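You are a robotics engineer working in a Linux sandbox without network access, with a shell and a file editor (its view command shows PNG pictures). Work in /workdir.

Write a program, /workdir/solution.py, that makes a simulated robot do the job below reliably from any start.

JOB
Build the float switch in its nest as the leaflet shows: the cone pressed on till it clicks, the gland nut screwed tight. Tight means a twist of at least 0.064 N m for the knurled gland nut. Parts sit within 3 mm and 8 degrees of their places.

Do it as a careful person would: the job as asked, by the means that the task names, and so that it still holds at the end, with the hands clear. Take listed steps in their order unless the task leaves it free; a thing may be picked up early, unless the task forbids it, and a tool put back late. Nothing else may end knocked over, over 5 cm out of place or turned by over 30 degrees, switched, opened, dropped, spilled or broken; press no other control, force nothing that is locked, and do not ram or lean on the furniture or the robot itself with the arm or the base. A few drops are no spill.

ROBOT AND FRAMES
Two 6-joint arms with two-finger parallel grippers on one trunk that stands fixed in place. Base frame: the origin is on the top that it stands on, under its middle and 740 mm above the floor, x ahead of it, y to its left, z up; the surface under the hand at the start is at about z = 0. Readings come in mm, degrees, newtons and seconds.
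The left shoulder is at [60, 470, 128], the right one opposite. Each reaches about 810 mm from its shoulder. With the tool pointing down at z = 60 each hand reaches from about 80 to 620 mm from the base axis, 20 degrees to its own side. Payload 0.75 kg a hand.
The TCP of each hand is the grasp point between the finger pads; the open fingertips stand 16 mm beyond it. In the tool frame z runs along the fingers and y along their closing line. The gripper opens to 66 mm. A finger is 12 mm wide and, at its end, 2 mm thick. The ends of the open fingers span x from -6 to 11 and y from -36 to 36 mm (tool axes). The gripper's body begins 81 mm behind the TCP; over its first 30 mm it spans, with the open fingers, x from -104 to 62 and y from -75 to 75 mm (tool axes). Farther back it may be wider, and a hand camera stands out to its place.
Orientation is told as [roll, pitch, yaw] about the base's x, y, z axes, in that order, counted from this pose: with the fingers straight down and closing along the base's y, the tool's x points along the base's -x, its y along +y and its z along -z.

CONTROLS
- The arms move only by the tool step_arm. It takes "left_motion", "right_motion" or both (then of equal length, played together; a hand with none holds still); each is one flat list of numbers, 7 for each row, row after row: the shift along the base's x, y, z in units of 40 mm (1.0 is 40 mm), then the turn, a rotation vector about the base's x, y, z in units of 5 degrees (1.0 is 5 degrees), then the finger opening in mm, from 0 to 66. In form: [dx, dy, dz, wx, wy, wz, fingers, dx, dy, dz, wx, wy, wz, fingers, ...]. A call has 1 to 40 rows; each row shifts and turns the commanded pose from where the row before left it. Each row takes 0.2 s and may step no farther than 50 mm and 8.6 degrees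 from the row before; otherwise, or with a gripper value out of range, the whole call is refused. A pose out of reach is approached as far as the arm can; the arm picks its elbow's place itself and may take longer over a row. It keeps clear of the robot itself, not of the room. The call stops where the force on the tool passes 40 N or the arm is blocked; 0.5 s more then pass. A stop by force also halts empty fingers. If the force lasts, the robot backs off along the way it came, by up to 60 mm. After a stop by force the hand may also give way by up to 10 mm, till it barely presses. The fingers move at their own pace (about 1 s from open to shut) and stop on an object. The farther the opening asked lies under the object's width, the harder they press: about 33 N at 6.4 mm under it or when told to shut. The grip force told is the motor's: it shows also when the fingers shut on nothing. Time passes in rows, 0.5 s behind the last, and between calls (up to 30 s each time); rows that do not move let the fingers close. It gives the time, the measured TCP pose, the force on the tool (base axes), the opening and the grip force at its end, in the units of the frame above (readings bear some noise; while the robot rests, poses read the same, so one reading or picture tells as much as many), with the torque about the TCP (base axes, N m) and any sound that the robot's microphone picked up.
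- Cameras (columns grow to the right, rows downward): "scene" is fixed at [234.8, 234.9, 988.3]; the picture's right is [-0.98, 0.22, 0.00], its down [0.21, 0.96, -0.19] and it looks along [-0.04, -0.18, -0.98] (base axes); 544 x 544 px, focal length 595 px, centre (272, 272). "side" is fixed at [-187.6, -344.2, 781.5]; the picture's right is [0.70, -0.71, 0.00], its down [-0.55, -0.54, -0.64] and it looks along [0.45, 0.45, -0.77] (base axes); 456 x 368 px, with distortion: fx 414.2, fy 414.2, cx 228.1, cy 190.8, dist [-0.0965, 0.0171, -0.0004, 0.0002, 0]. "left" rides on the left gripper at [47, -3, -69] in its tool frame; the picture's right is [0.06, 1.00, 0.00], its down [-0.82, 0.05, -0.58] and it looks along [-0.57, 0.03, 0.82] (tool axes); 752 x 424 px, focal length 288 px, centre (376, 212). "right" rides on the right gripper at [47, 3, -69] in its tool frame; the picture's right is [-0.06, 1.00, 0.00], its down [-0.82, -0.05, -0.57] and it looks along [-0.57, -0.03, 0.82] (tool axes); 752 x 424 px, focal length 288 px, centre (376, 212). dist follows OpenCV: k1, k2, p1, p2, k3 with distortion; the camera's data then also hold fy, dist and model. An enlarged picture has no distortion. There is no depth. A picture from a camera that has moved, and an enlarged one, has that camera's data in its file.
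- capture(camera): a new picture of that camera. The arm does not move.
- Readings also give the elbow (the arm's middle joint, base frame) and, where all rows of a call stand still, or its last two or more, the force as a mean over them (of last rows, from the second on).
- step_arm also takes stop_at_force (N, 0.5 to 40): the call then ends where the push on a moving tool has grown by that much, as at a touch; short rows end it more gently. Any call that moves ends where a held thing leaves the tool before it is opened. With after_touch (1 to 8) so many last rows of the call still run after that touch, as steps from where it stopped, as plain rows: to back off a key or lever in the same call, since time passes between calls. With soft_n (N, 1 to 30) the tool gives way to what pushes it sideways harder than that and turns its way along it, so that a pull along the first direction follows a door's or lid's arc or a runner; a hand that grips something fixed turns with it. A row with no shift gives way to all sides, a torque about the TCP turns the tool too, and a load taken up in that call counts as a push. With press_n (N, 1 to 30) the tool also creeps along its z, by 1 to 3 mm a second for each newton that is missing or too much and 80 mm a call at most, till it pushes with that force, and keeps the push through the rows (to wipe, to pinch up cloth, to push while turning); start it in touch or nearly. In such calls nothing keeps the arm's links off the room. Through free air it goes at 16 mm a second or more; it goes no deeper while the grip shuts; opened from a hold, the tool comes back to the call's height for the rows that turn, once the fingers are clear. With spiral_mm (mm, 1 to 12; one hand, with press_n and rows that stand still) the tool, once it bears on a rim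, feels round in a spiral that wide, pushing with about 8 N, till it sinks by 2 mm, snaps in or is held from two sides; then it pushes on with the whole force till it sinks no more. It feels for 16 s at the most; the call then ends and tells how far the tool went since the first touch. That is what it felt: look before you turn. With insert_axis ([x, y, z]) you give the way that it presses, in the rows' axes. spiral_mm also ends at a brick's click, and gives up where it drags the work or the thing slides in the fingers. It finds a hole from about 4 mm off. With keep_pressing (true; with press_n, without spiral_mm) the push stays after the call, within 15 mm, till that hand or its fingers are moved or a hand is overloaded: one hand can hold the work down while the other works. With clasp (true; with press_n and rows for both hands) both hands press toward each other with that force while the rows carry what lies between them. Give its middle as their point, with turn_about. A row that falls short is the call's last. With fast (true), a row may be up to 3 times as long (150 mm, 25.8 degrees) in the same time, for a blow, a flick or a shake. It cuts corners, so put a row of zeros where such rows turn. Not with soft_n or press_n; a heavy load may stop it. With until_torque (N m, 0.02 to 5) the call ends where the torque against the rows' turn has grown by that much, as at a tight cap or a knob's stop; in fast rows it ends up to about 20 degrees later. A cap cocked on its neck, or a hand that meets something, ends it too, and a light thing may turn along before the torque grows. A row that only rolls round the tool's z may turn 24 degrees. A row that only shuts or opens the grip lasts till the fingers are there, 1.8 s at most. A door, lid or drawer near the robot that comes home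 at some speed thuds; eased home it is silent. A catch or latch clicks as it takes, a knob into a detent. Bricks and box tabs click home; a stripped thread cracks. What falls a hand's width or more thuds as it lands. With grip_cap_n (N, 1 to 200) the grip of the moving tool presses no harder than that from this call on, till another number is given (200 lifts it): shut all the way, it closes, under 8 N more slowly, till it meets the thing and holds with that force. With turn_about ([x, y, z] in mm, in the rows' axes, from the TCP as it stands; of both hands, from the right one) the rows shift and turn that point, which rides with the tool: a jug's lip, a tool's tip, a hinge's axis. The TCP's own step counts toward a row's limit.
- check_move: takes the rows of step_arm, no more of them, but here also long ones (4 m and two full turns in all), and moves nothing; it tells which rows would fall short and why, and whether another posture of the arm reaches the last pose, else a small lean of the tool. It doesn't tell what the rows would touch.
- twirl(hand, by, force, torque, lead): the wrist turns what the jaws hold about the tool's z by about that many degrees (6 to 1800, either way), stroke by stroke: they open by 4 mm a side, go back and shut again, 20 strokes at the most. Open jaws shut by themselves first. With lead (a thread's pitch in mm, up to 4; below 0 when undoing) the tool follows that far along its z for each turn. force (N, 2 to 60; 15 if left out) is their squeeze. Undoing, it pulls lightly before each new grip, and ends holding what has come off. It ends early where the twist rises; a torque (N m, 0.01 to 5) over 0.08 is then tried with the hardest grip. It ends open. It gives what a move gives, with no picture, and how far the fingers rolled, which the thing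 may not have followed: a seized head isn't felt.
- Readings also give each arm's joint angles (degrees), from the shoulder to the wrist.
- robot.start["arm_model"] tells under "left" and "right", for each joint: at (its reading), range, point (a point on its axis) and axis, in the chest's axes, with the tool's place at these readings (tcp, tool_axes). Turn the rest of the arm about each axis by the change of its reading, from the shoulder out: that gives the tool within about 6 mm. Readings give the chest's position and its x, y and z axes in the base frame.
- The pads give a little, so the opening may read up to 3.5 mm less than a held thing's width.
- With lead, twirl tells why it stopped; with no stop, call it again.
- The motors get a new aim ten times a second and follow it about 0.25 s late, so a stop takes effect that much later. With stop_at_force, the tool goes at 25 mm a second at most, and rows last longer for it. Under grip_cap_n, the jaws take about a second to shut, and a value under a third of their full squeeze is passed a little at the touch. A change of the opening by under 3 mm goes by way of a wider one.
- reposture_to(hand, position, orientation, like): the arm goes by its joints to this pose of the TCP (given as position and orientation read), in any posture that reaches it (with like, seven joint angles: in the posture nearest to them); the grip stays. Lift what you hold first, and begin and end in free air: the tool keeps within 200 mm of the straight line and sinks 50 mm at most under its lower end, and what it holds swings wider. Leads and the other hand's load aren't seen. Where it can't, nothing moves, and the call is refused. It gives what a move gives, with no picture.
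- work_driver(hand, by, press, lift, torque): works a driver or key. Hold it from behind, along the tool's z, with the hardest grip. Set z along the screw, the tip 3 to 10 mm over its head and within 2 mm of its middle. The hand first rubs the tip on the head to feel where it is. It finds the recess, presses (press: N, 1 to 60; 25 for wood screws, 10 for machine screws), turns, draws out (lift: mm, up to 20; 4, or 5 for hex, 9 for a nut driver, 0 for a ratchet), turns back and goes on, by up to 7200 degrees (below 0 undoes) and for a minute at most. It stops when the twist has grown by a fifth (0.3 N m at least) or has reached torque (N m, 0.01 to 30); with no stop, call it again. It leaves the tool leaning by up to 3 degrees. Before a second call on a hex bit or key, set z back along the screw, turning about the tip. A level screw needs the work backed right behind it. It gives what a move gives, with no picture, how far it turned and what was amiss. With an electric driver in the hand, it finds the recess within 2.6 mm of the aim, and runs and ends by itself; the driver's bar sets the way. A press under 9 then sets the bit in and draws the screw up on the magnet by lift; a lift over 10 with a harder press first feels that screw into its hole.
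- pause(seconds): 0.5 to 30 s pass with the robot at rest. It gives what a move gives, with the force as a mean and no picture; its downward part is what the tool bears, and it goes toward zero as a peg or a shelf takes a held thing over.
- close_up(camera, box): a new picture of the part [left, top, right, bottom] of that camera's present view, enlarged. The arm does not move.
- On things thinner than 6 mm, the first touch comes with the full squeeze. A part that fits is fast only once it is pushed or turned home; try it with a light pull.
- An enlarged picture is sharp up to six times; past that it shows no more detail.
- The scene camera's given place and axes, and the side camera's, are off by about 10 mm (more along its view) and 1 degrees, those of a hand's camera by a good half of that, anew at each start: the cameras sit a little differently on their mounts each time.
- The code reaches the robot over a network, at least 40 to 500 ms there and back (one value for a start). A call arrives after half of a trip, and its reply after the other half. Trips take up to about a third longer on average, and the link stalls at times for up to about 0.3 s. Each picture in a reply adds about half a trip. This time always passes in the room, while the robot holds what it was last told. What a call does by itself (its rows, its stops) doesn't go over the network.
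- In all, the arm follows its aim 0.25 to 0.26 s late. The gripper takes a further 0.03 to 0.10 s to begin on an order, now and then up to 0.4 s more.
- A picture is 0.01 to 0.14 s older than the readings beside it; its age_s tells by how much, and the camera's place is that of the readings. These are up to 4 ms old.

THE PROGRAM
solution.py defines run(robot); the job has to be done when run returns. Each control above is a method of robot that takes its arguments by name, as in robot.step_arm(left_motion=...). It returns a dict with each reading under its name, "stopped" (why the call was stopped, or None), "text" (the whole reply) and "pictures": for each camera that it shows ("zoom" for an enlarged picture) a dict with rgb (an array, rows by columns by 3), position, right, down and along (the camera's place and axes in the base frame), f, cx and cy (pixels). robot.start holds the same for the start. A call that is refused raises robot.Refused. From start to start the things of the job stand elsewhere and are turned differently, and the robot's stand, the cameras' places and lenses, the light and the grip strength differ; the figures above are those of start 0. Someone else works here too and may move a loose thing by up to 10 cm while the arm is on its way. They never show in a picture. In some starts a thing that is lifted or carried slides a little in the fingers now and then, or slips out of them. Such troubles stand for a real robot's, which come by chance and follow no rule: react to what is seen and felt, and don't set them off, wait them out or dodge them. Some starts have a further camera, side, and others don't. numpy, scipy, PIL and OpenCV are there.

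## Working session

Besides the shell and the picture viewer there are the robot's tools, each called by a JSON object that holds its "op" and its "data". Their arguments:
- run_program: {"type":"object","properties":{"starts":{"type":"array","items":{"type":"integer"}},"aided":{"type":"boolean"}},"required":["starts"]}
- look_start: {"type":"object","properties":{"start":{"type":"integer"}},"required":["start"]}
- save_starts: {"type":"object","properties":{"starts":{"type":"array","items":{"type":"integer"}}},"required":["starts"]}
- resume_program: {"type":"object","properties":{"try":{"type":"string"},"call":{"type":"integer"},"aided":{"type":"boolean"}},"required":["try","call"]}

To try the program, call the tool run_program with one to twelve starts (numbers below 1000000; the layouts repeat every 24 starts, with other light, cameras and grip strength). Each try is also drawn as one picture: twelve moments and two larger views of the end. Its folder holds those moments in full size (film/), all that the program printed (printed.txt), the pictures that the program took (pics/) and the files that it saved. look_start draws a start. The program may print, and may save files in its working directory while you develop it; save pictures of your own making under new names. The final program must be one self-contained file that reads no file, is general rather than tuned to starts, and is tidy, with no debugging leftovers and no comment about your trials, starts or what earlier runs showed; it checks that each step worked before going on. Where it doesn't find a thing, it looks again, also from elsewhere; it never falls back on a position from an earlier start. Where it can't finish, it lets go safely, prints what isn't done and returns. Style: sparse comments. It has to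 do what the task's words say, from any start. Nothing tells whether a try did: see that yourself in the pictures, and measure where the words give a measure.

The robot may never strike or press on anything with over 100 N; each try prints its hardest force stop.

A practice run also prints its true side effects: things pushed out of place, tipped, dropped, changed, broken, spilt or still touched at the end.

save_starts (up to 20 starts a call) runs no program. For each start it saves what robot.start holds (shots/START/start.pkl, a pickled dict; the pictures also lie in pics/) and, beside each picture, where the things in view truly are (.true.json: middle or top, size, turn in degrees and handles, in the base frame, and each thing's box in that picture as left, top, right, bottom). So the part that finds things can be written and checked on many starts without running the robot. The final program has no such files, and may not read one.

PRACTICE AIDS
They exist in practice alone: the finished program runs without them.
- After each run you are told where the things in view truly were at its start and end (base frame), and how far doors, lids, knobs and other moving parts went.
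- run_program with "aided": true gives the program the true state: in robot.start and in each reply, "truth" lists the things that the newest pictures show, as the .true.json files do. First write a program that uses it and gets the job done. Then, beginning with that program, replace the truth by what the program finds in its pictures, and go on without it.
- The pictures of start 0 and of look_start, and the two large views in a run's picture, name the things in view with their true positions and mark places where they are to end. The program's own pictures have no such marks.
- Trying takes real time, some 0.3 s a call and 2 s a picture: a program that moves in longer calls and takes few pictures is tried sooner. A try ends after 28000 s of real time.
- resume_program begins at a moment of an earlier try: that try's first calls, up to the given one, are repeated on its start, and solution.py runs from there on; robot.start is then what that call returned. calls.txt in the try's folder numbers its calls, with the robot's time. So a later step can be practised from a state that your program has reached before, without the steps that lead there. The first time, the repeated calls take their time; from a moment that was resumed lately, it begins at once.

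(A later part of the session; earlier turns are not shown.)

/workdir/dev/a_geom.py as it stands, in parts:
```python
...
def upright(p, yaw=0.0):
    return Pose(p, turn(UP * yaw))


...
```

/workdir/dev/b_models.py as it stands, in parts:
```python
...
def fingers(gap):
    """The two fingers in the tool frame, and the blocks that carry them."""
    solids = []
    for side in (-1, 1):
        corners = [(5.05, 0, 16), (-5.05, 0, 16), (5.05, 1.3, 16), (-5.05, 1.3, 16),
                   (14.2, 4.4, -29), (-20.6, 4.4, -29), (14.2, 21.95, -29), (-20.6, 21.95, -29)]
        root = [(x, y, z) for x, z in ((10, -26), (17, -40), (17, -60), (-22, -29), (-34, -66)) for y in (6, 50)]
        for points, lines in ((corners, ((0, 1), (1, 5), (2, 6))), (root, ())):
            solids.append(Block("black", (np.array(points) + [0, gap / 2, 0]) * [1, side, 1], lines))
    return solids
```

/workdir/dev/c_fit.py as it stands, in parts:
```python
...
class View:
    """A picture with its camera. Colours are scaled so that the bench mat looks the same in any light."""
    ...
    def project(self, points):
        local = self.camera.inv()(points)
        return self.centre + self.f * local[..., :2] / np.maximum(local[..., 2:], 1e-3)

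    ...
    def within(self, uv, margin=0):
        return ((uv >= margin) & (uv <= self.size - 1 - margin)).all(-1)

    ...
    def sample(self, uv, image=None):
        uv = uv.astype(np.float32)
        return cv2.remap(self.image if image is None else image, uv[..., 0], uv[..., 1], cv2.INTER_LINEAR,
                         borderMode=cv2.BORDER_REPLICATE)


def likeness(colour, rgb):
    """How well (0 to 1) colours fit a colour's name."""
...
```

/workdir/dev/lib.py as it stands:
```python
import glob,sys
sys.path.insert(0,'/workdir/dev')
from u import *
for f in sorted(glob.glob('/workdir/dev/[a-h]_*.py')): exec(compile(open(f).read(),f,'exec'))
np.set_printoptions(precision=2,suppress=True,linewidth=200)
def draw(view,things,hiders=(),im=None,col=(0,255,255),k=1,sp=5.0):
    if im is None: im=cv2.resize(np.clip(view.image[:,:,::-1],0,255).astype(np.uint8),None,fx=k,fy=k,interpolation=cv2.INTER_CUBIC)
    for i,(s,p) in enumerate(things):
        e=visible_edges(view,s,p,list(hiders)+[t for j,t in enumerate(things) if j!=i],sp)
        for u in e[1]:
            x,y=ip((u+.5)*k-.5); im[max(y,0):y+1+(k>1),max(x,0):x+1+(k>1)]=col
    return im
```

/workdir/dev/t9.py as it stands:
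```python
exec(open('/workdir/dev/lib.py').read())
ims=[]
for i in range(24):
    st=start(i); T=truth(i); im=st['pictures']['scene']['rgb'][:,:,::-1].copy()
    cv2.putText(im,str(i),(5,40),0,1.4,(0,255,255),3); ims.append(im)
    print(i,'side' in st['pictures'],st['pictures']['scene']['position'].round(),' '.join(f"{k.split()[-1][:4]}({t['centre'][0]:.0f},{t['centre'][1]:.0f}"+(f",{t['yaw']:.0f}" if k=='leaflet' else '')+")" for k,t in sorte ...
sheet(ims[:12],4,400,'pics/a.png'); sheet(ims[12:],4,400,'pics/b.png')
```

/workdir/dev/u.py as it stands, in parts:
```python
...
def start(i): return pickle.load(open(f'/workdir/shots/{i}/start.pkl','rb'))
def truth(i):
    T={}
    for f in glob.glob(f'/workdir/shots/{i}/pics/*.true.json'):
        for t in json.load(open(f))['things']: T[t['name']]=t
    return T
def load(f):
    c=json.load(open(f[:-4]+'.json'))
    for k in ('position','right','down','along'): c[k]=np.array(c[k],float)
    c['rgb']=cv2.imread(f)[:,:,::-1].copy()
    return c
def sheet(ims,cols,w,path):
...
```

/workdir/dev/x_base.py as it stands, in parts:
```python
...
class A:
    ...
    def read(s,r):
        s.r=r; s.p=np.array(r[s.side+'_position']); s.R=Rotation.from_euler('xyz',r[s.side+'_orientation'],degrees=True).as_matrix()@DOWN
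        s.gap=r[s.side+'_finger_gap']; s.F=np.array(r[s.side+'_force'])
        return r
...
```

View /workdir/pics/a.png

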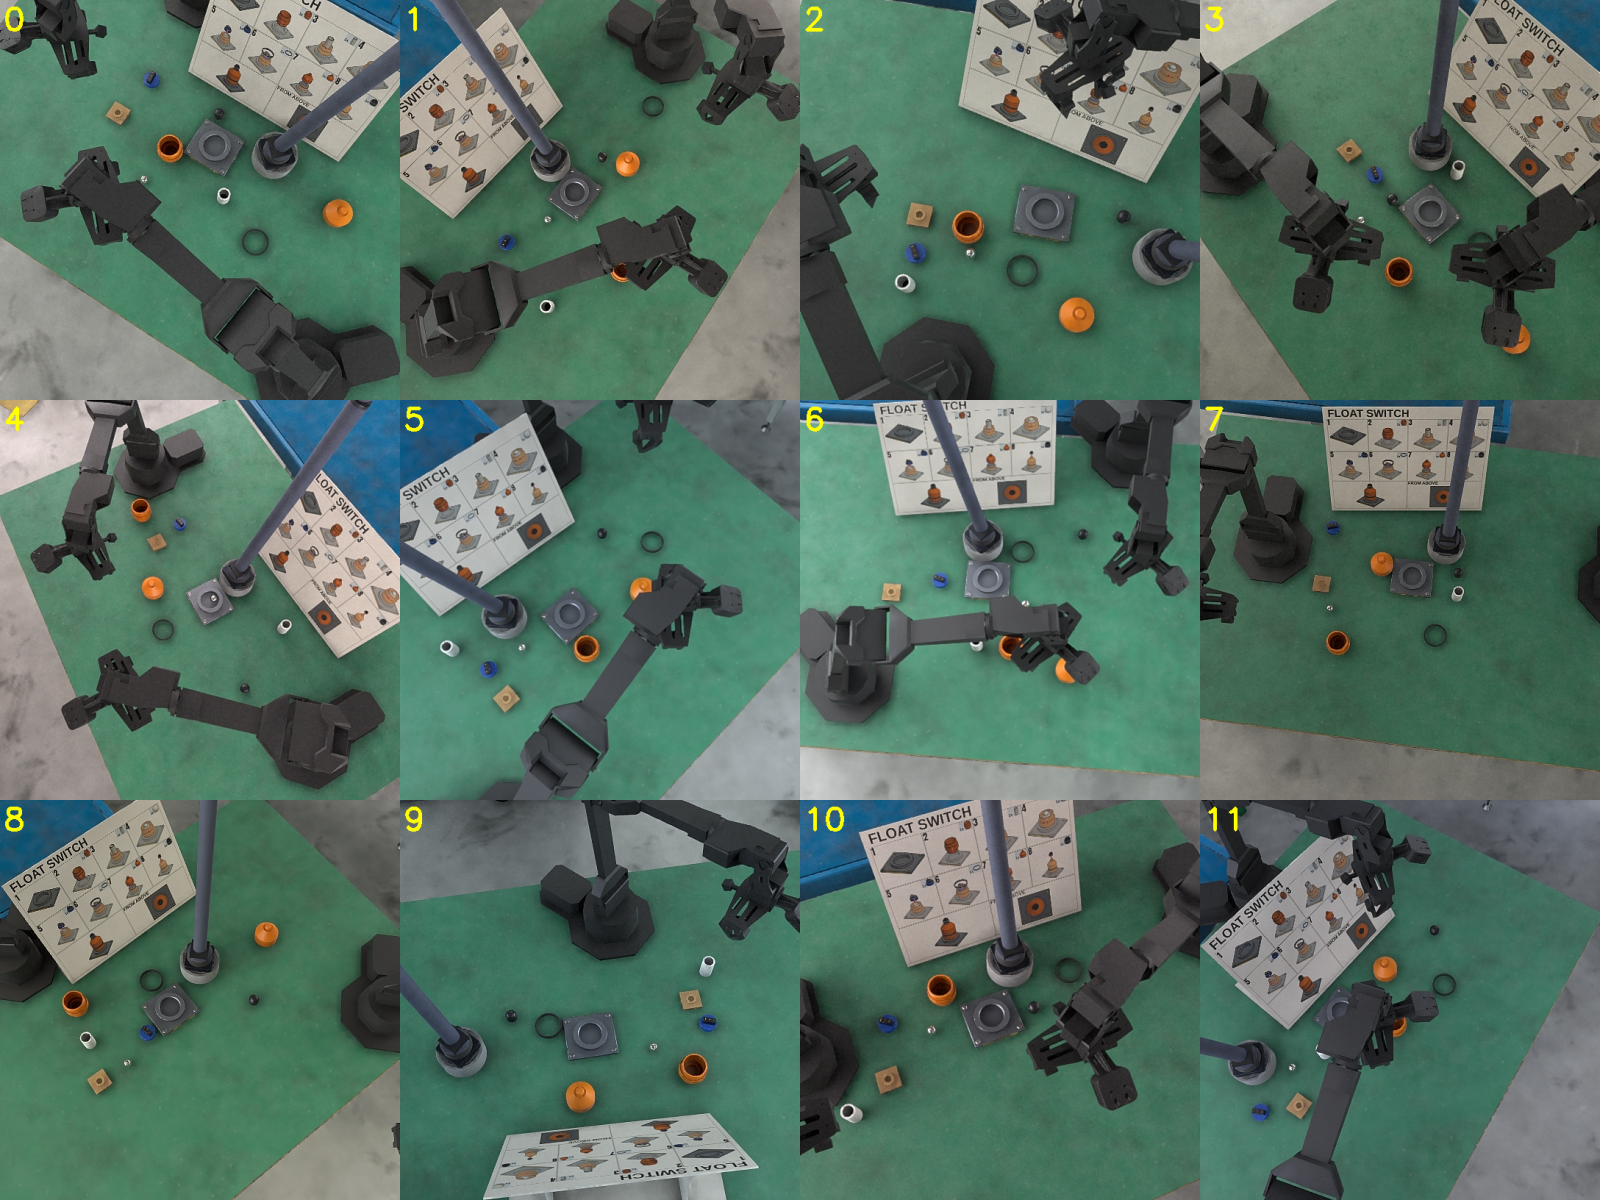

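View /workdir/pics/b.png

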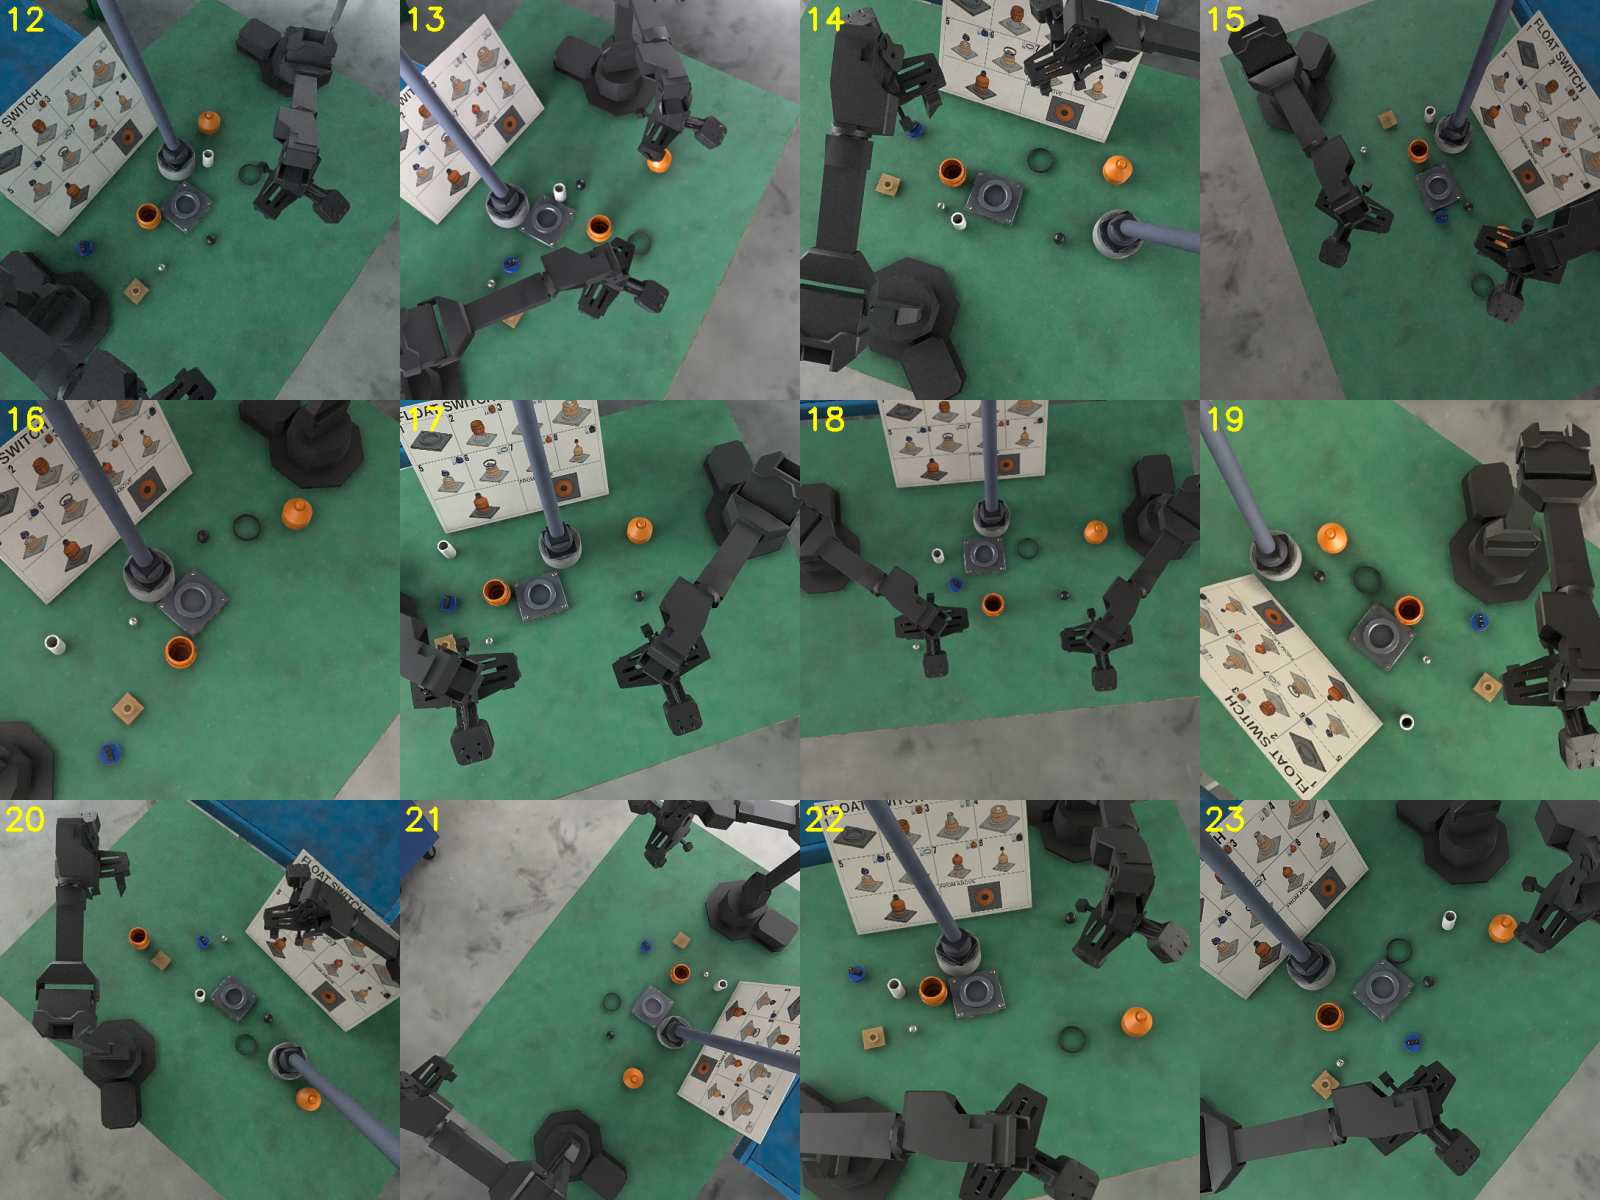

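```bash
cd /workdir; cat > dev/t10.py <<'E'
import pickle,numpy as np
np.set_printoptions(precision=2,suppress=True,linewidth=200)
for run in ('011_start23','011_start7'):
    L=pickle.load(open(f'runs/{run}/log.pkl','rb'))
    for side in('left','right'):
        l=[x for x in L if x[0]==side]; c=np.array([x[1] for x in l]); m=np.array([x[2] for x in l]); t=np.array([x[3] for x in l])
        e=c-m
        print(run,side)
        for j in range(6):
            A=np.c_[e[:,j],np.ones(len(e))]; k=np.linalg.lstsq(A,t[:,j],rcond=None)[0]
            dm=np.diff(m[:,j]); mv=abs(dm)>.12
            up=e[1:,j][dm>.12]; dn=e[1:,j][dm<-.12]
            print(j,'k Nm/deg %.2f'%k[0],'res %.3f'%(t[:,j]-A@k).std(),'up %.2f+-%.2f dn %.2f+-%.2f'%(up.mean(),up.std(),dn.mean(),dn.std()),'tau up %.2f dn %.2f'%(t[1:,j][dm>.12].mean(),t[1:,j][dm<-.12].mean()),'range %.2f %.2f'%(e[:,j].min(),e[:,j].max()))
l=[x for x in L if x[0]=='left']
for j in (0,1,2,4):
  print(j); print(np.array([[x[1][j],x[2][j]] for x in l[20:50]]).T)
E
python3 dev/t10.py
```

```text
011_start23 left
0 k Nm/deg -0.91 res 0.226 up -0.07+-0.09 dn -0.34+-0.10 tau up -0.19 dn 0.21 range -0.62 0.15
1 k Nm/deg -1.05 res 0.927 up -0.04+-0.13 dn -1.66+-0.15 tau up -0.25 dn 0.83 range -1.94 0.23
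2 k Nm/deg -4.70 res 1.089 up 0.01+-0.17 dn -0.79+-0.18 tau up -2.20 dn 2.37 range -1.10 0.32
3 k Nm/deg -0.34 res 0.153 up 0.02+-0.10 dn -0.13+-0.11 tau up -0.01 dn 0.07 range -0.46 0.30
4 k Nm/deg -1.83 res 1.065 up 0.24+-0.13 dn -0.06+-0.19 tau up -0.24 dn 0.23 range -0.52 0.72
5 k Nm/deg -0.06 res 0.032 up 0.01+-0.21 dn -0.17+-0.14 tau up -0.02 dn 0.02 range -0.56 0.37
011_start23 right
0 k Nm/deg -0.75 res 0.264 up -0.07+-0.07 dn -0.27+-0.06 tau up -0.04 dn 0.18 range -0.47 0.08
1 k Nm/deg -0.91 res 1.229 up 0.01+-0.23 dn -2.07+-0.51 tau up 0.27 dn 0.99 range -2.65 0.45
2 k Nm/deg -3.54 res 1.909 up 0.43+-0.27 dn 0.09+-0.26 tau up -1.73 dn 1.79 range -0.36 1.04
3 k Nm/deg -0.21 res 0.117 up 0.33+-0.12 dn 0.16+-0.11 tau up -0.05 dn 0.05 range -0.12 0.68
4 k Nm/deg 0.00 res 1.441 up -0.06+-0.21 dn -0.34+-0.21 tau up 0.49 dn -0.46 range -0.90 0.46
5 k Nm/deg -0.04 res 0.026 up 0.12+-0.15 dn -0.08+-0.16 tau up -0.01 dn 0.02 range -0.47 0.43
011_start7 left
0 k Nm/deg -0.92 res 0.233 up 0.04+-0.08 dn -0.28+-0.10 tau up -0.22 dn 0.22 range -0.51 0.21
1 k Nm/deg -0.82 res 0.882 up -0.07+-0.10 dn -1.80+-0.12 tau up -0.21 dn 0.75 range -2.01 0.09
2 k Nm/deg -5.23 res 1.027 up 0.82+-0.13 dn 0.12+-0.13 tau up -2.08 dn 2.15 range -0.13 1.07
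3 k Nm/deg -0.41 res 0.161 up 0.13+-0.15 dn -0.03+-0.12 tau up -0.05 dn 0.05 range -0.44 0.43
4 k Nm/deg -1.18 res 1.070 up 0.44+-0.15 dn 0.03+-0.17 tau up -0.01 dn 0.18 range -0.35 0.81
5 k Nm/deg -0.04 res 0.030 up 0.10+-0.20 dn -0.10+-0.21 tau up -0.02 dn 0.02 range -0.53 0.60
011_start7 right
0 k Nm/deg -1.28 res 0.295 up -0.02+-0.06 dn -0.32+-0.07 tau up -0.20 dn 0.27 range -0.49 0.10
1 k Nm/deg -0.91 res 1.353 up -0.16+-0.41 dn -2.19+-0.49 tau up -0.15 dn 1.28 range -2.75 0.13
2 k Nm/deg -5.17 res 1.742 up 0.72+-0.19 dn 0.40+-0.24 tau up -1.72 dn 2.07 range -0.33 1.28
3 k Nm/deg -0.21 res 0.140 up 0.35+-0.12 dn 0.16+-0.13 tau up -0.05 dn 0.02 range -0.19 0.67
4 k Nm/deg -0.04 res 1.555 up -0.03+-0.21 dn -0.28+-0.20 tau up 0.57 dn -0.78 range -0.75 0.41
5 k Nm/deg -0.07 res 0.023 up -0.01+-0.14 dn -0.25+-0.15 tau up -0.02 dn 0.03 range -0.59 0.32
0
[[ 3.4   3.4   3.3   3.    2.5   2.2   2.2   1.9   1.8   1.5   2.5   2.2   2.    1.5   1.2   0.2   0.   -0.2  -1.2  -1.4  -1.6  -1.6  -1.8  -2.3  -2.8  -3.8  -3.6  -3.1  -3.1  -2.1 ]
 [ 3.62  3.6   3.45  3.34  2.61  2.46  2.48  2.26  2.18  1.66  2.32  2.33  2.25  1.54  1.53  0.5   0.2   0.19 -0.93 -1.1  -1.23 -1.26 -1.55 -1.97 -2.65 -3.37 -3.39 -3.12 -3.08 -2.2 ]]
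1
[[0.6  0.8  1.8  2.3  2.3  2.6  2.6  2.9  3.   4.   3.   2.5  2.2  2.4  2.7  2.7  2.6  2.1  2.   1.7  1.7  1.9  2.   3.   3.3  3.2  2.7  2.7  2.7  1.7 ]
 [0.55 0.8  1.72 2.41 2.45 2.65 2.9  2.94 3.17 3.93 4.   3.98 3.94 3.95 3.9  3.88 3.91 3.85 3.77 3.47 3.43 3.47 3.41 3.37 3.43 3.38 3.4  3.41 3.38 3.42]]
2
[[ 1.5   1.7   1.8   1.8   2.3   2.2   1.9   1.9   1.7   2.2   2.2   1.2   0.2  -0.   -0.2  -0.7  -1.2  -1.7  -1.9  -2.4  -2.6  -3.6  -3.3  -2.3  -1.3  -0.8  -0.6  -0.6  -0.6  -0.9 ]
 [ 0.8   0.94  0.99  1.09  1.44  1.57  1.48  1.52  1.48  1.58  1.55  1.05  0.03 -0.39 -0.51 -1.02 -1.58 -1.84 -2.02 -2.39 -2.69 -3.59 -3.6  -3.27 -2.2  -1.67 -1.6  -1.49 -1.42 -1.39]]
4
[[ 3.4   2.4   2.4   1.4   0.9  -0.1  -0.1   0.1   0.1   0.6   1.6   1.8   1.8   1.3   1.    1.    0.9   0.9   1.9   2.    2.1   2.2   2.7   3.    3.    3.2   3.    2.    1.8   1.3 ]
 [ 3.1   2.36  2.35  1.36  0.93 -0.16 -0.11 -0.2  -0.19 -0.01  0.93  1.52  1.59  1.46  1.23  1.09  1.15  0.91  1.34  1.51  1.62  1.9   2.07  2.56  2.66  2.95  2.93  2.11  2.    1.2 ]]
```

```bash
cd /workdir; python3 - <<'E'
import re
s=open('dev/b_models.py').read()
s=s.replace("""        corners = [(5.05, 0, 16), (-5.05, 0, 16), (5.05, 1.3, 16), (-5.05, 1.3, 16),
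                   (14.2, 4.4, -29), (-20.6, 4.4, -29), (14.2, 21.95, -29), (-20.6, 21.95, -29)]
        root = [(x, y, z) for x, z in ((10, -26), (17, -40), (17, -60), (-22, -29), (-34, -66)) for y in (6, 50)]
""","""        corners = [(7.65, 0, 16), (-2.45, 0, 16), (7.65, 1.3, 16), (-2.45, 1.3, 16),
                   (16.4, 4.4, -29), (-18.4, 4.4, -29), (16.4, 21.95, -29), (-18.4, 21.95, -29)]
        root = [(x, y, z) for x, z in ((12, -26), (19, -40), (19, -60), (-20, -29), (-32, -66)) for y in (6, 50)]
""")
open('dev/b_models.py','w').write(s)
E
cat > dev/t11.py <<'E'
exec(open('/workdir/dev/lib.py').read())
import time
def leaflet_face(across, up):
    """Points on the leaflet's printed face, from its bottom edge's middle."""
    across, up = np.meshgrid(across, up)
    return np.column_stack([across.ravel(), -96.5 + 0.45 * up.ravel(), np.maximum(0.893 * up.ravel(), 0)])
def find_leaflet(view):
    mat = likeness("mat", view.image)
    paper = likeness("white", view.image)
    evidence = (paper - mat).astype(np.float32)
    best = np.zeros(3)
    for reach, step, turns, band in ((700, 28, np.arange(-180, 180, 8), 26), (32, 8, np.arange(-8, 9, 2), 12), (8, 2, np.arange(-2, 2.1, 0.5), 6)):
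        along, up = np.linspace(-190, 190, 12), np.linspace(20, 280, 6)
        groups = ((leaflet_face(along, [band]), 1), (leaflet_face(along, [-1.5*band]), -1),
                  (leaflet_face([band - 210, 210 - band], up), 1), (leaflet_face([-210 - band, 210 + band], up), -1),
                  (leaflet_face(along[1::3], up[1:4]), 1))
        points = np.vstack([g for g, _ in groups])
        signs = np.concatenate([[s] * len(g) for g, s in groups])
        shifts = np.arange(-reach, reach + 1, step)
        spots = np.stack(np.meshgrid(shifts, shifts, [0]), -1).reshape(-1, 3) + [*best[:2], 0]
        options = []
        for yaw in best[2] + turns * DEG:
            uv = view.project(spots[:, None] + upright((0, 0, 0), yaw)(points))
            score = (view.sample(uv, evidence) * view.within(uv)) @ signs / len(signs)
            options.append((score.max(), *spots[score.argmax(), :2], yaw))
        score, *best = max(options)
    return upright((*best[:2], 0), best[2]), score
ims=[]
for i in range(24):
    st=start(i); T=truth(i); v=View(st['pictures']['scene']); t=time.time()
    p,s=find_leaflet(v); L=T.get('leaflet')
    print(i,p.p[:2],round(p.yaw/DEG,1),round(s,2),L and (L['centre'][:2],L['yaw']),round(time.time()-t,1))
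    im=st['pictures']['scene']['rgb'][:,:,::-1].copy()
    c=v.project(p(leaflet_face([-210,210],[0,297])))[[0,1,3,2]]
    cv2.polylines(im,[c.round().astype(np.int32)],True,(0,0,255),3); cv2.putText(im,str(i),(5,40),0,1.4,(0,255,255),3); ims.append(im)
sheet(ims,6,250,'pics/a.png')
print(st['left_orientation'],st['left_position'])
E
python3 dev/t11.py
```

```text
0 [ -64. -182.] 134.5 0.75 ([-70.0, -174.0], 134.0) 0.5
1 [-200.  -32.] 85.5 0.79 None 0.5
2 [354. -66.] -149.0 0.83 ([362.0, -52.0], -149.0) 0.6
3 [-60. 206.] 47.0 0.56 None 0.6
4 [-198.  100.] 94.0 0.72 None 0.6
5 [-78. 218.] 41.0 0.71 ([-68.0, 210.0], 41.0) 0.6
6 [-140.  108.] 53.0 0.82 None 0.6
7 [-174. -144.] 97.5 0.85 None 0.6
8 [-134. -248.] 139.5 0.74 None 0.6
9 [408.  14.] -137.5 0.84 None 0.6
10 [-190.   -6.] 90.5 0.79 None 0.6
11 [192. 286.] 39.5 0.72 ([191.0, 276.0], 39.0) 0.6
12 [-182. -148.] 94.0 0.74 None 0.6
13 [-210.   86.] 83.5 0.74 None 0.6
14 [408. -18.] -135.5 0.77 ([419.0, -11.0], -136.0) 0.6
15 [-62. 194.] 49.0 0.68 ([-72.0, 202.0], 49.0) 0.6
16 [-204.   48.] 87.0 0.62 None 0.6
17 [-202.  -60.] 88.0 0.79 None 0.6
18 [-212.  -88.] 90.0 0.79 None 0.6
19 [254. -22.] -146.0 0.87 None 0.6
20 [ 298. -130.] -141.5 0.81 ([293.0, -134.0], -143.0) 0.6
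21 [-200.  -72.] 95.0 0.83 None 0.5
22 [-144.  152.] 42.0 0.79 None 0.5
23 [-180.   50.] 90.5 0.67 None 0.6
[0.4, 0.6, 0.0] [323.3, 265.9, 296.6]
```

View /workdir/pics/a.png

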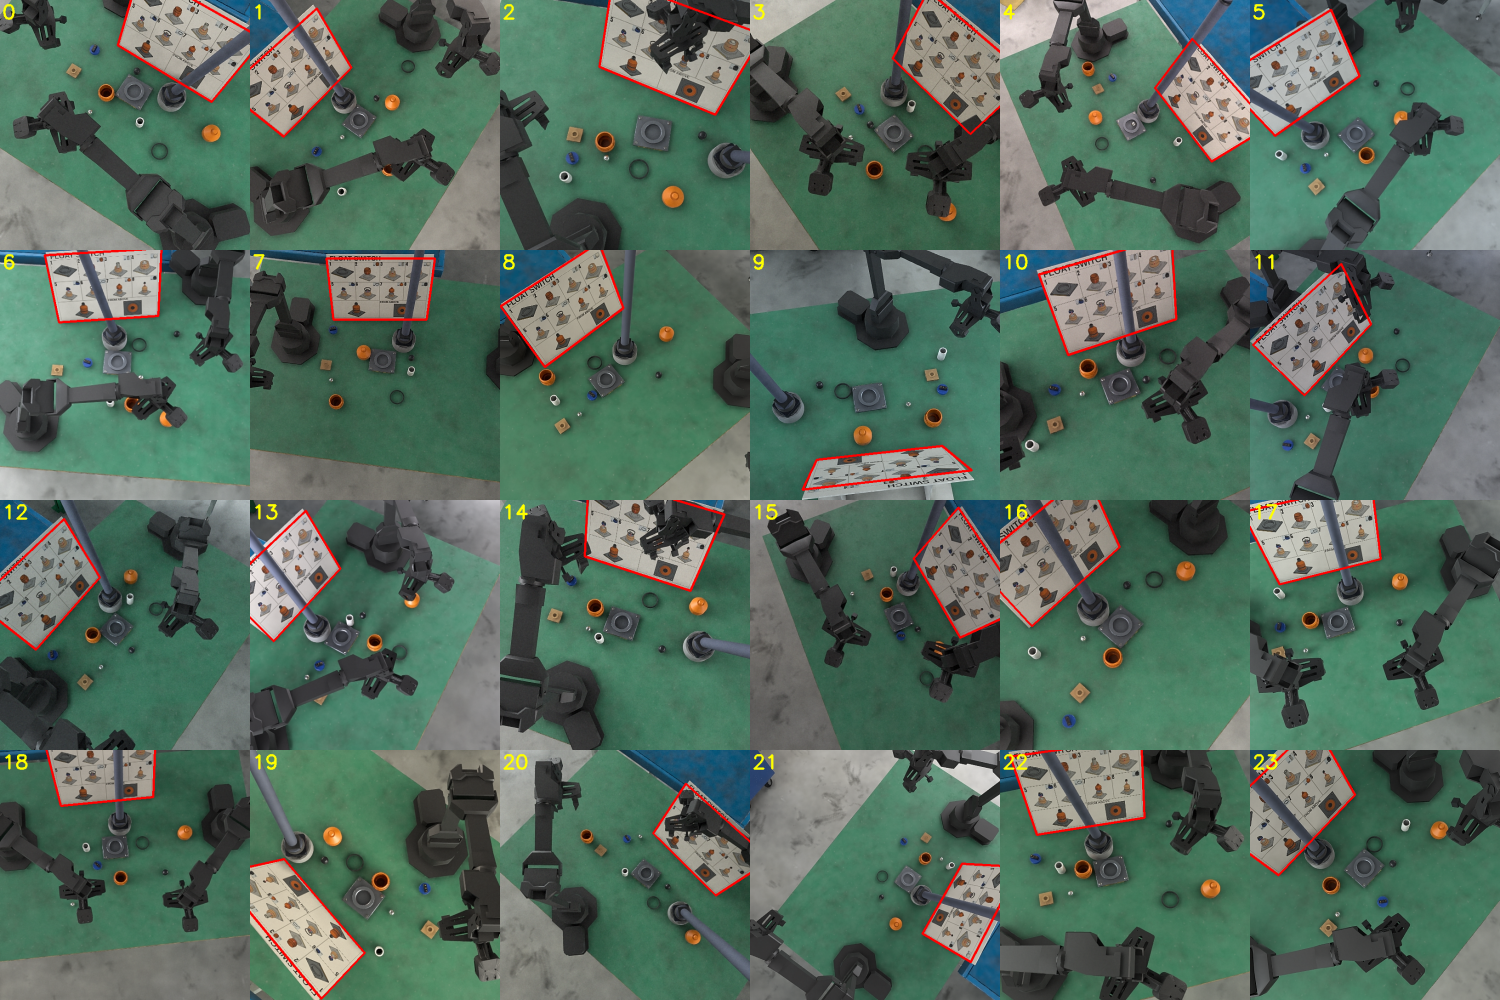

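```bash
cd /workdir; cat > dev/t12.py <<'E'
src=open('/workdir/dev/t11.py').read().split('ims=[]')[0]; exec(src)
ims=[]
print(truth(0)['leaflet'])
for i in (9,7,11,20,10,4):
    st=start(i); v=View(st['pictures']['scene']); p,s=find_leaflet(v)
    im=cv2.resize(st['pictures']['scene']['rgb'][:,:,::-1],None,fx=2,fy=2,interpolation=cv2.INTER_CUBIC)
    for (y,z),col in (((37,265),(0,0,255)),((60,265),(255,0,0)),((96.5,265),(0,255,255))):
        c=v.project(p([(-210,-96.5,0),(210,-96.5,0),(210,y,z),(-210,y,z)]))*2
        cv2.polylines(im,[c.round().astype(np.int32)],True,col,1)
    m=(v.project(p((0,0,140)))*2).astype(int); m=np.clip(m,[330,250],[1088-330,1088-250])
    ims.append(im[m[1]-250:m[1]+250,m[0]-330:m[0]+330])
sheet(ims,3,520,'pics/a.png')
E
python3 dev/t12.py
```

```text
{'name': 'leaflet', 'centre': [-70.0, -174.0, 133.0], 'size': [420.0, 193.0, 265.0], 'yaw': 134.0, 'tilt': 0, 'foot_top_z': [0.0, 265.0]}
```

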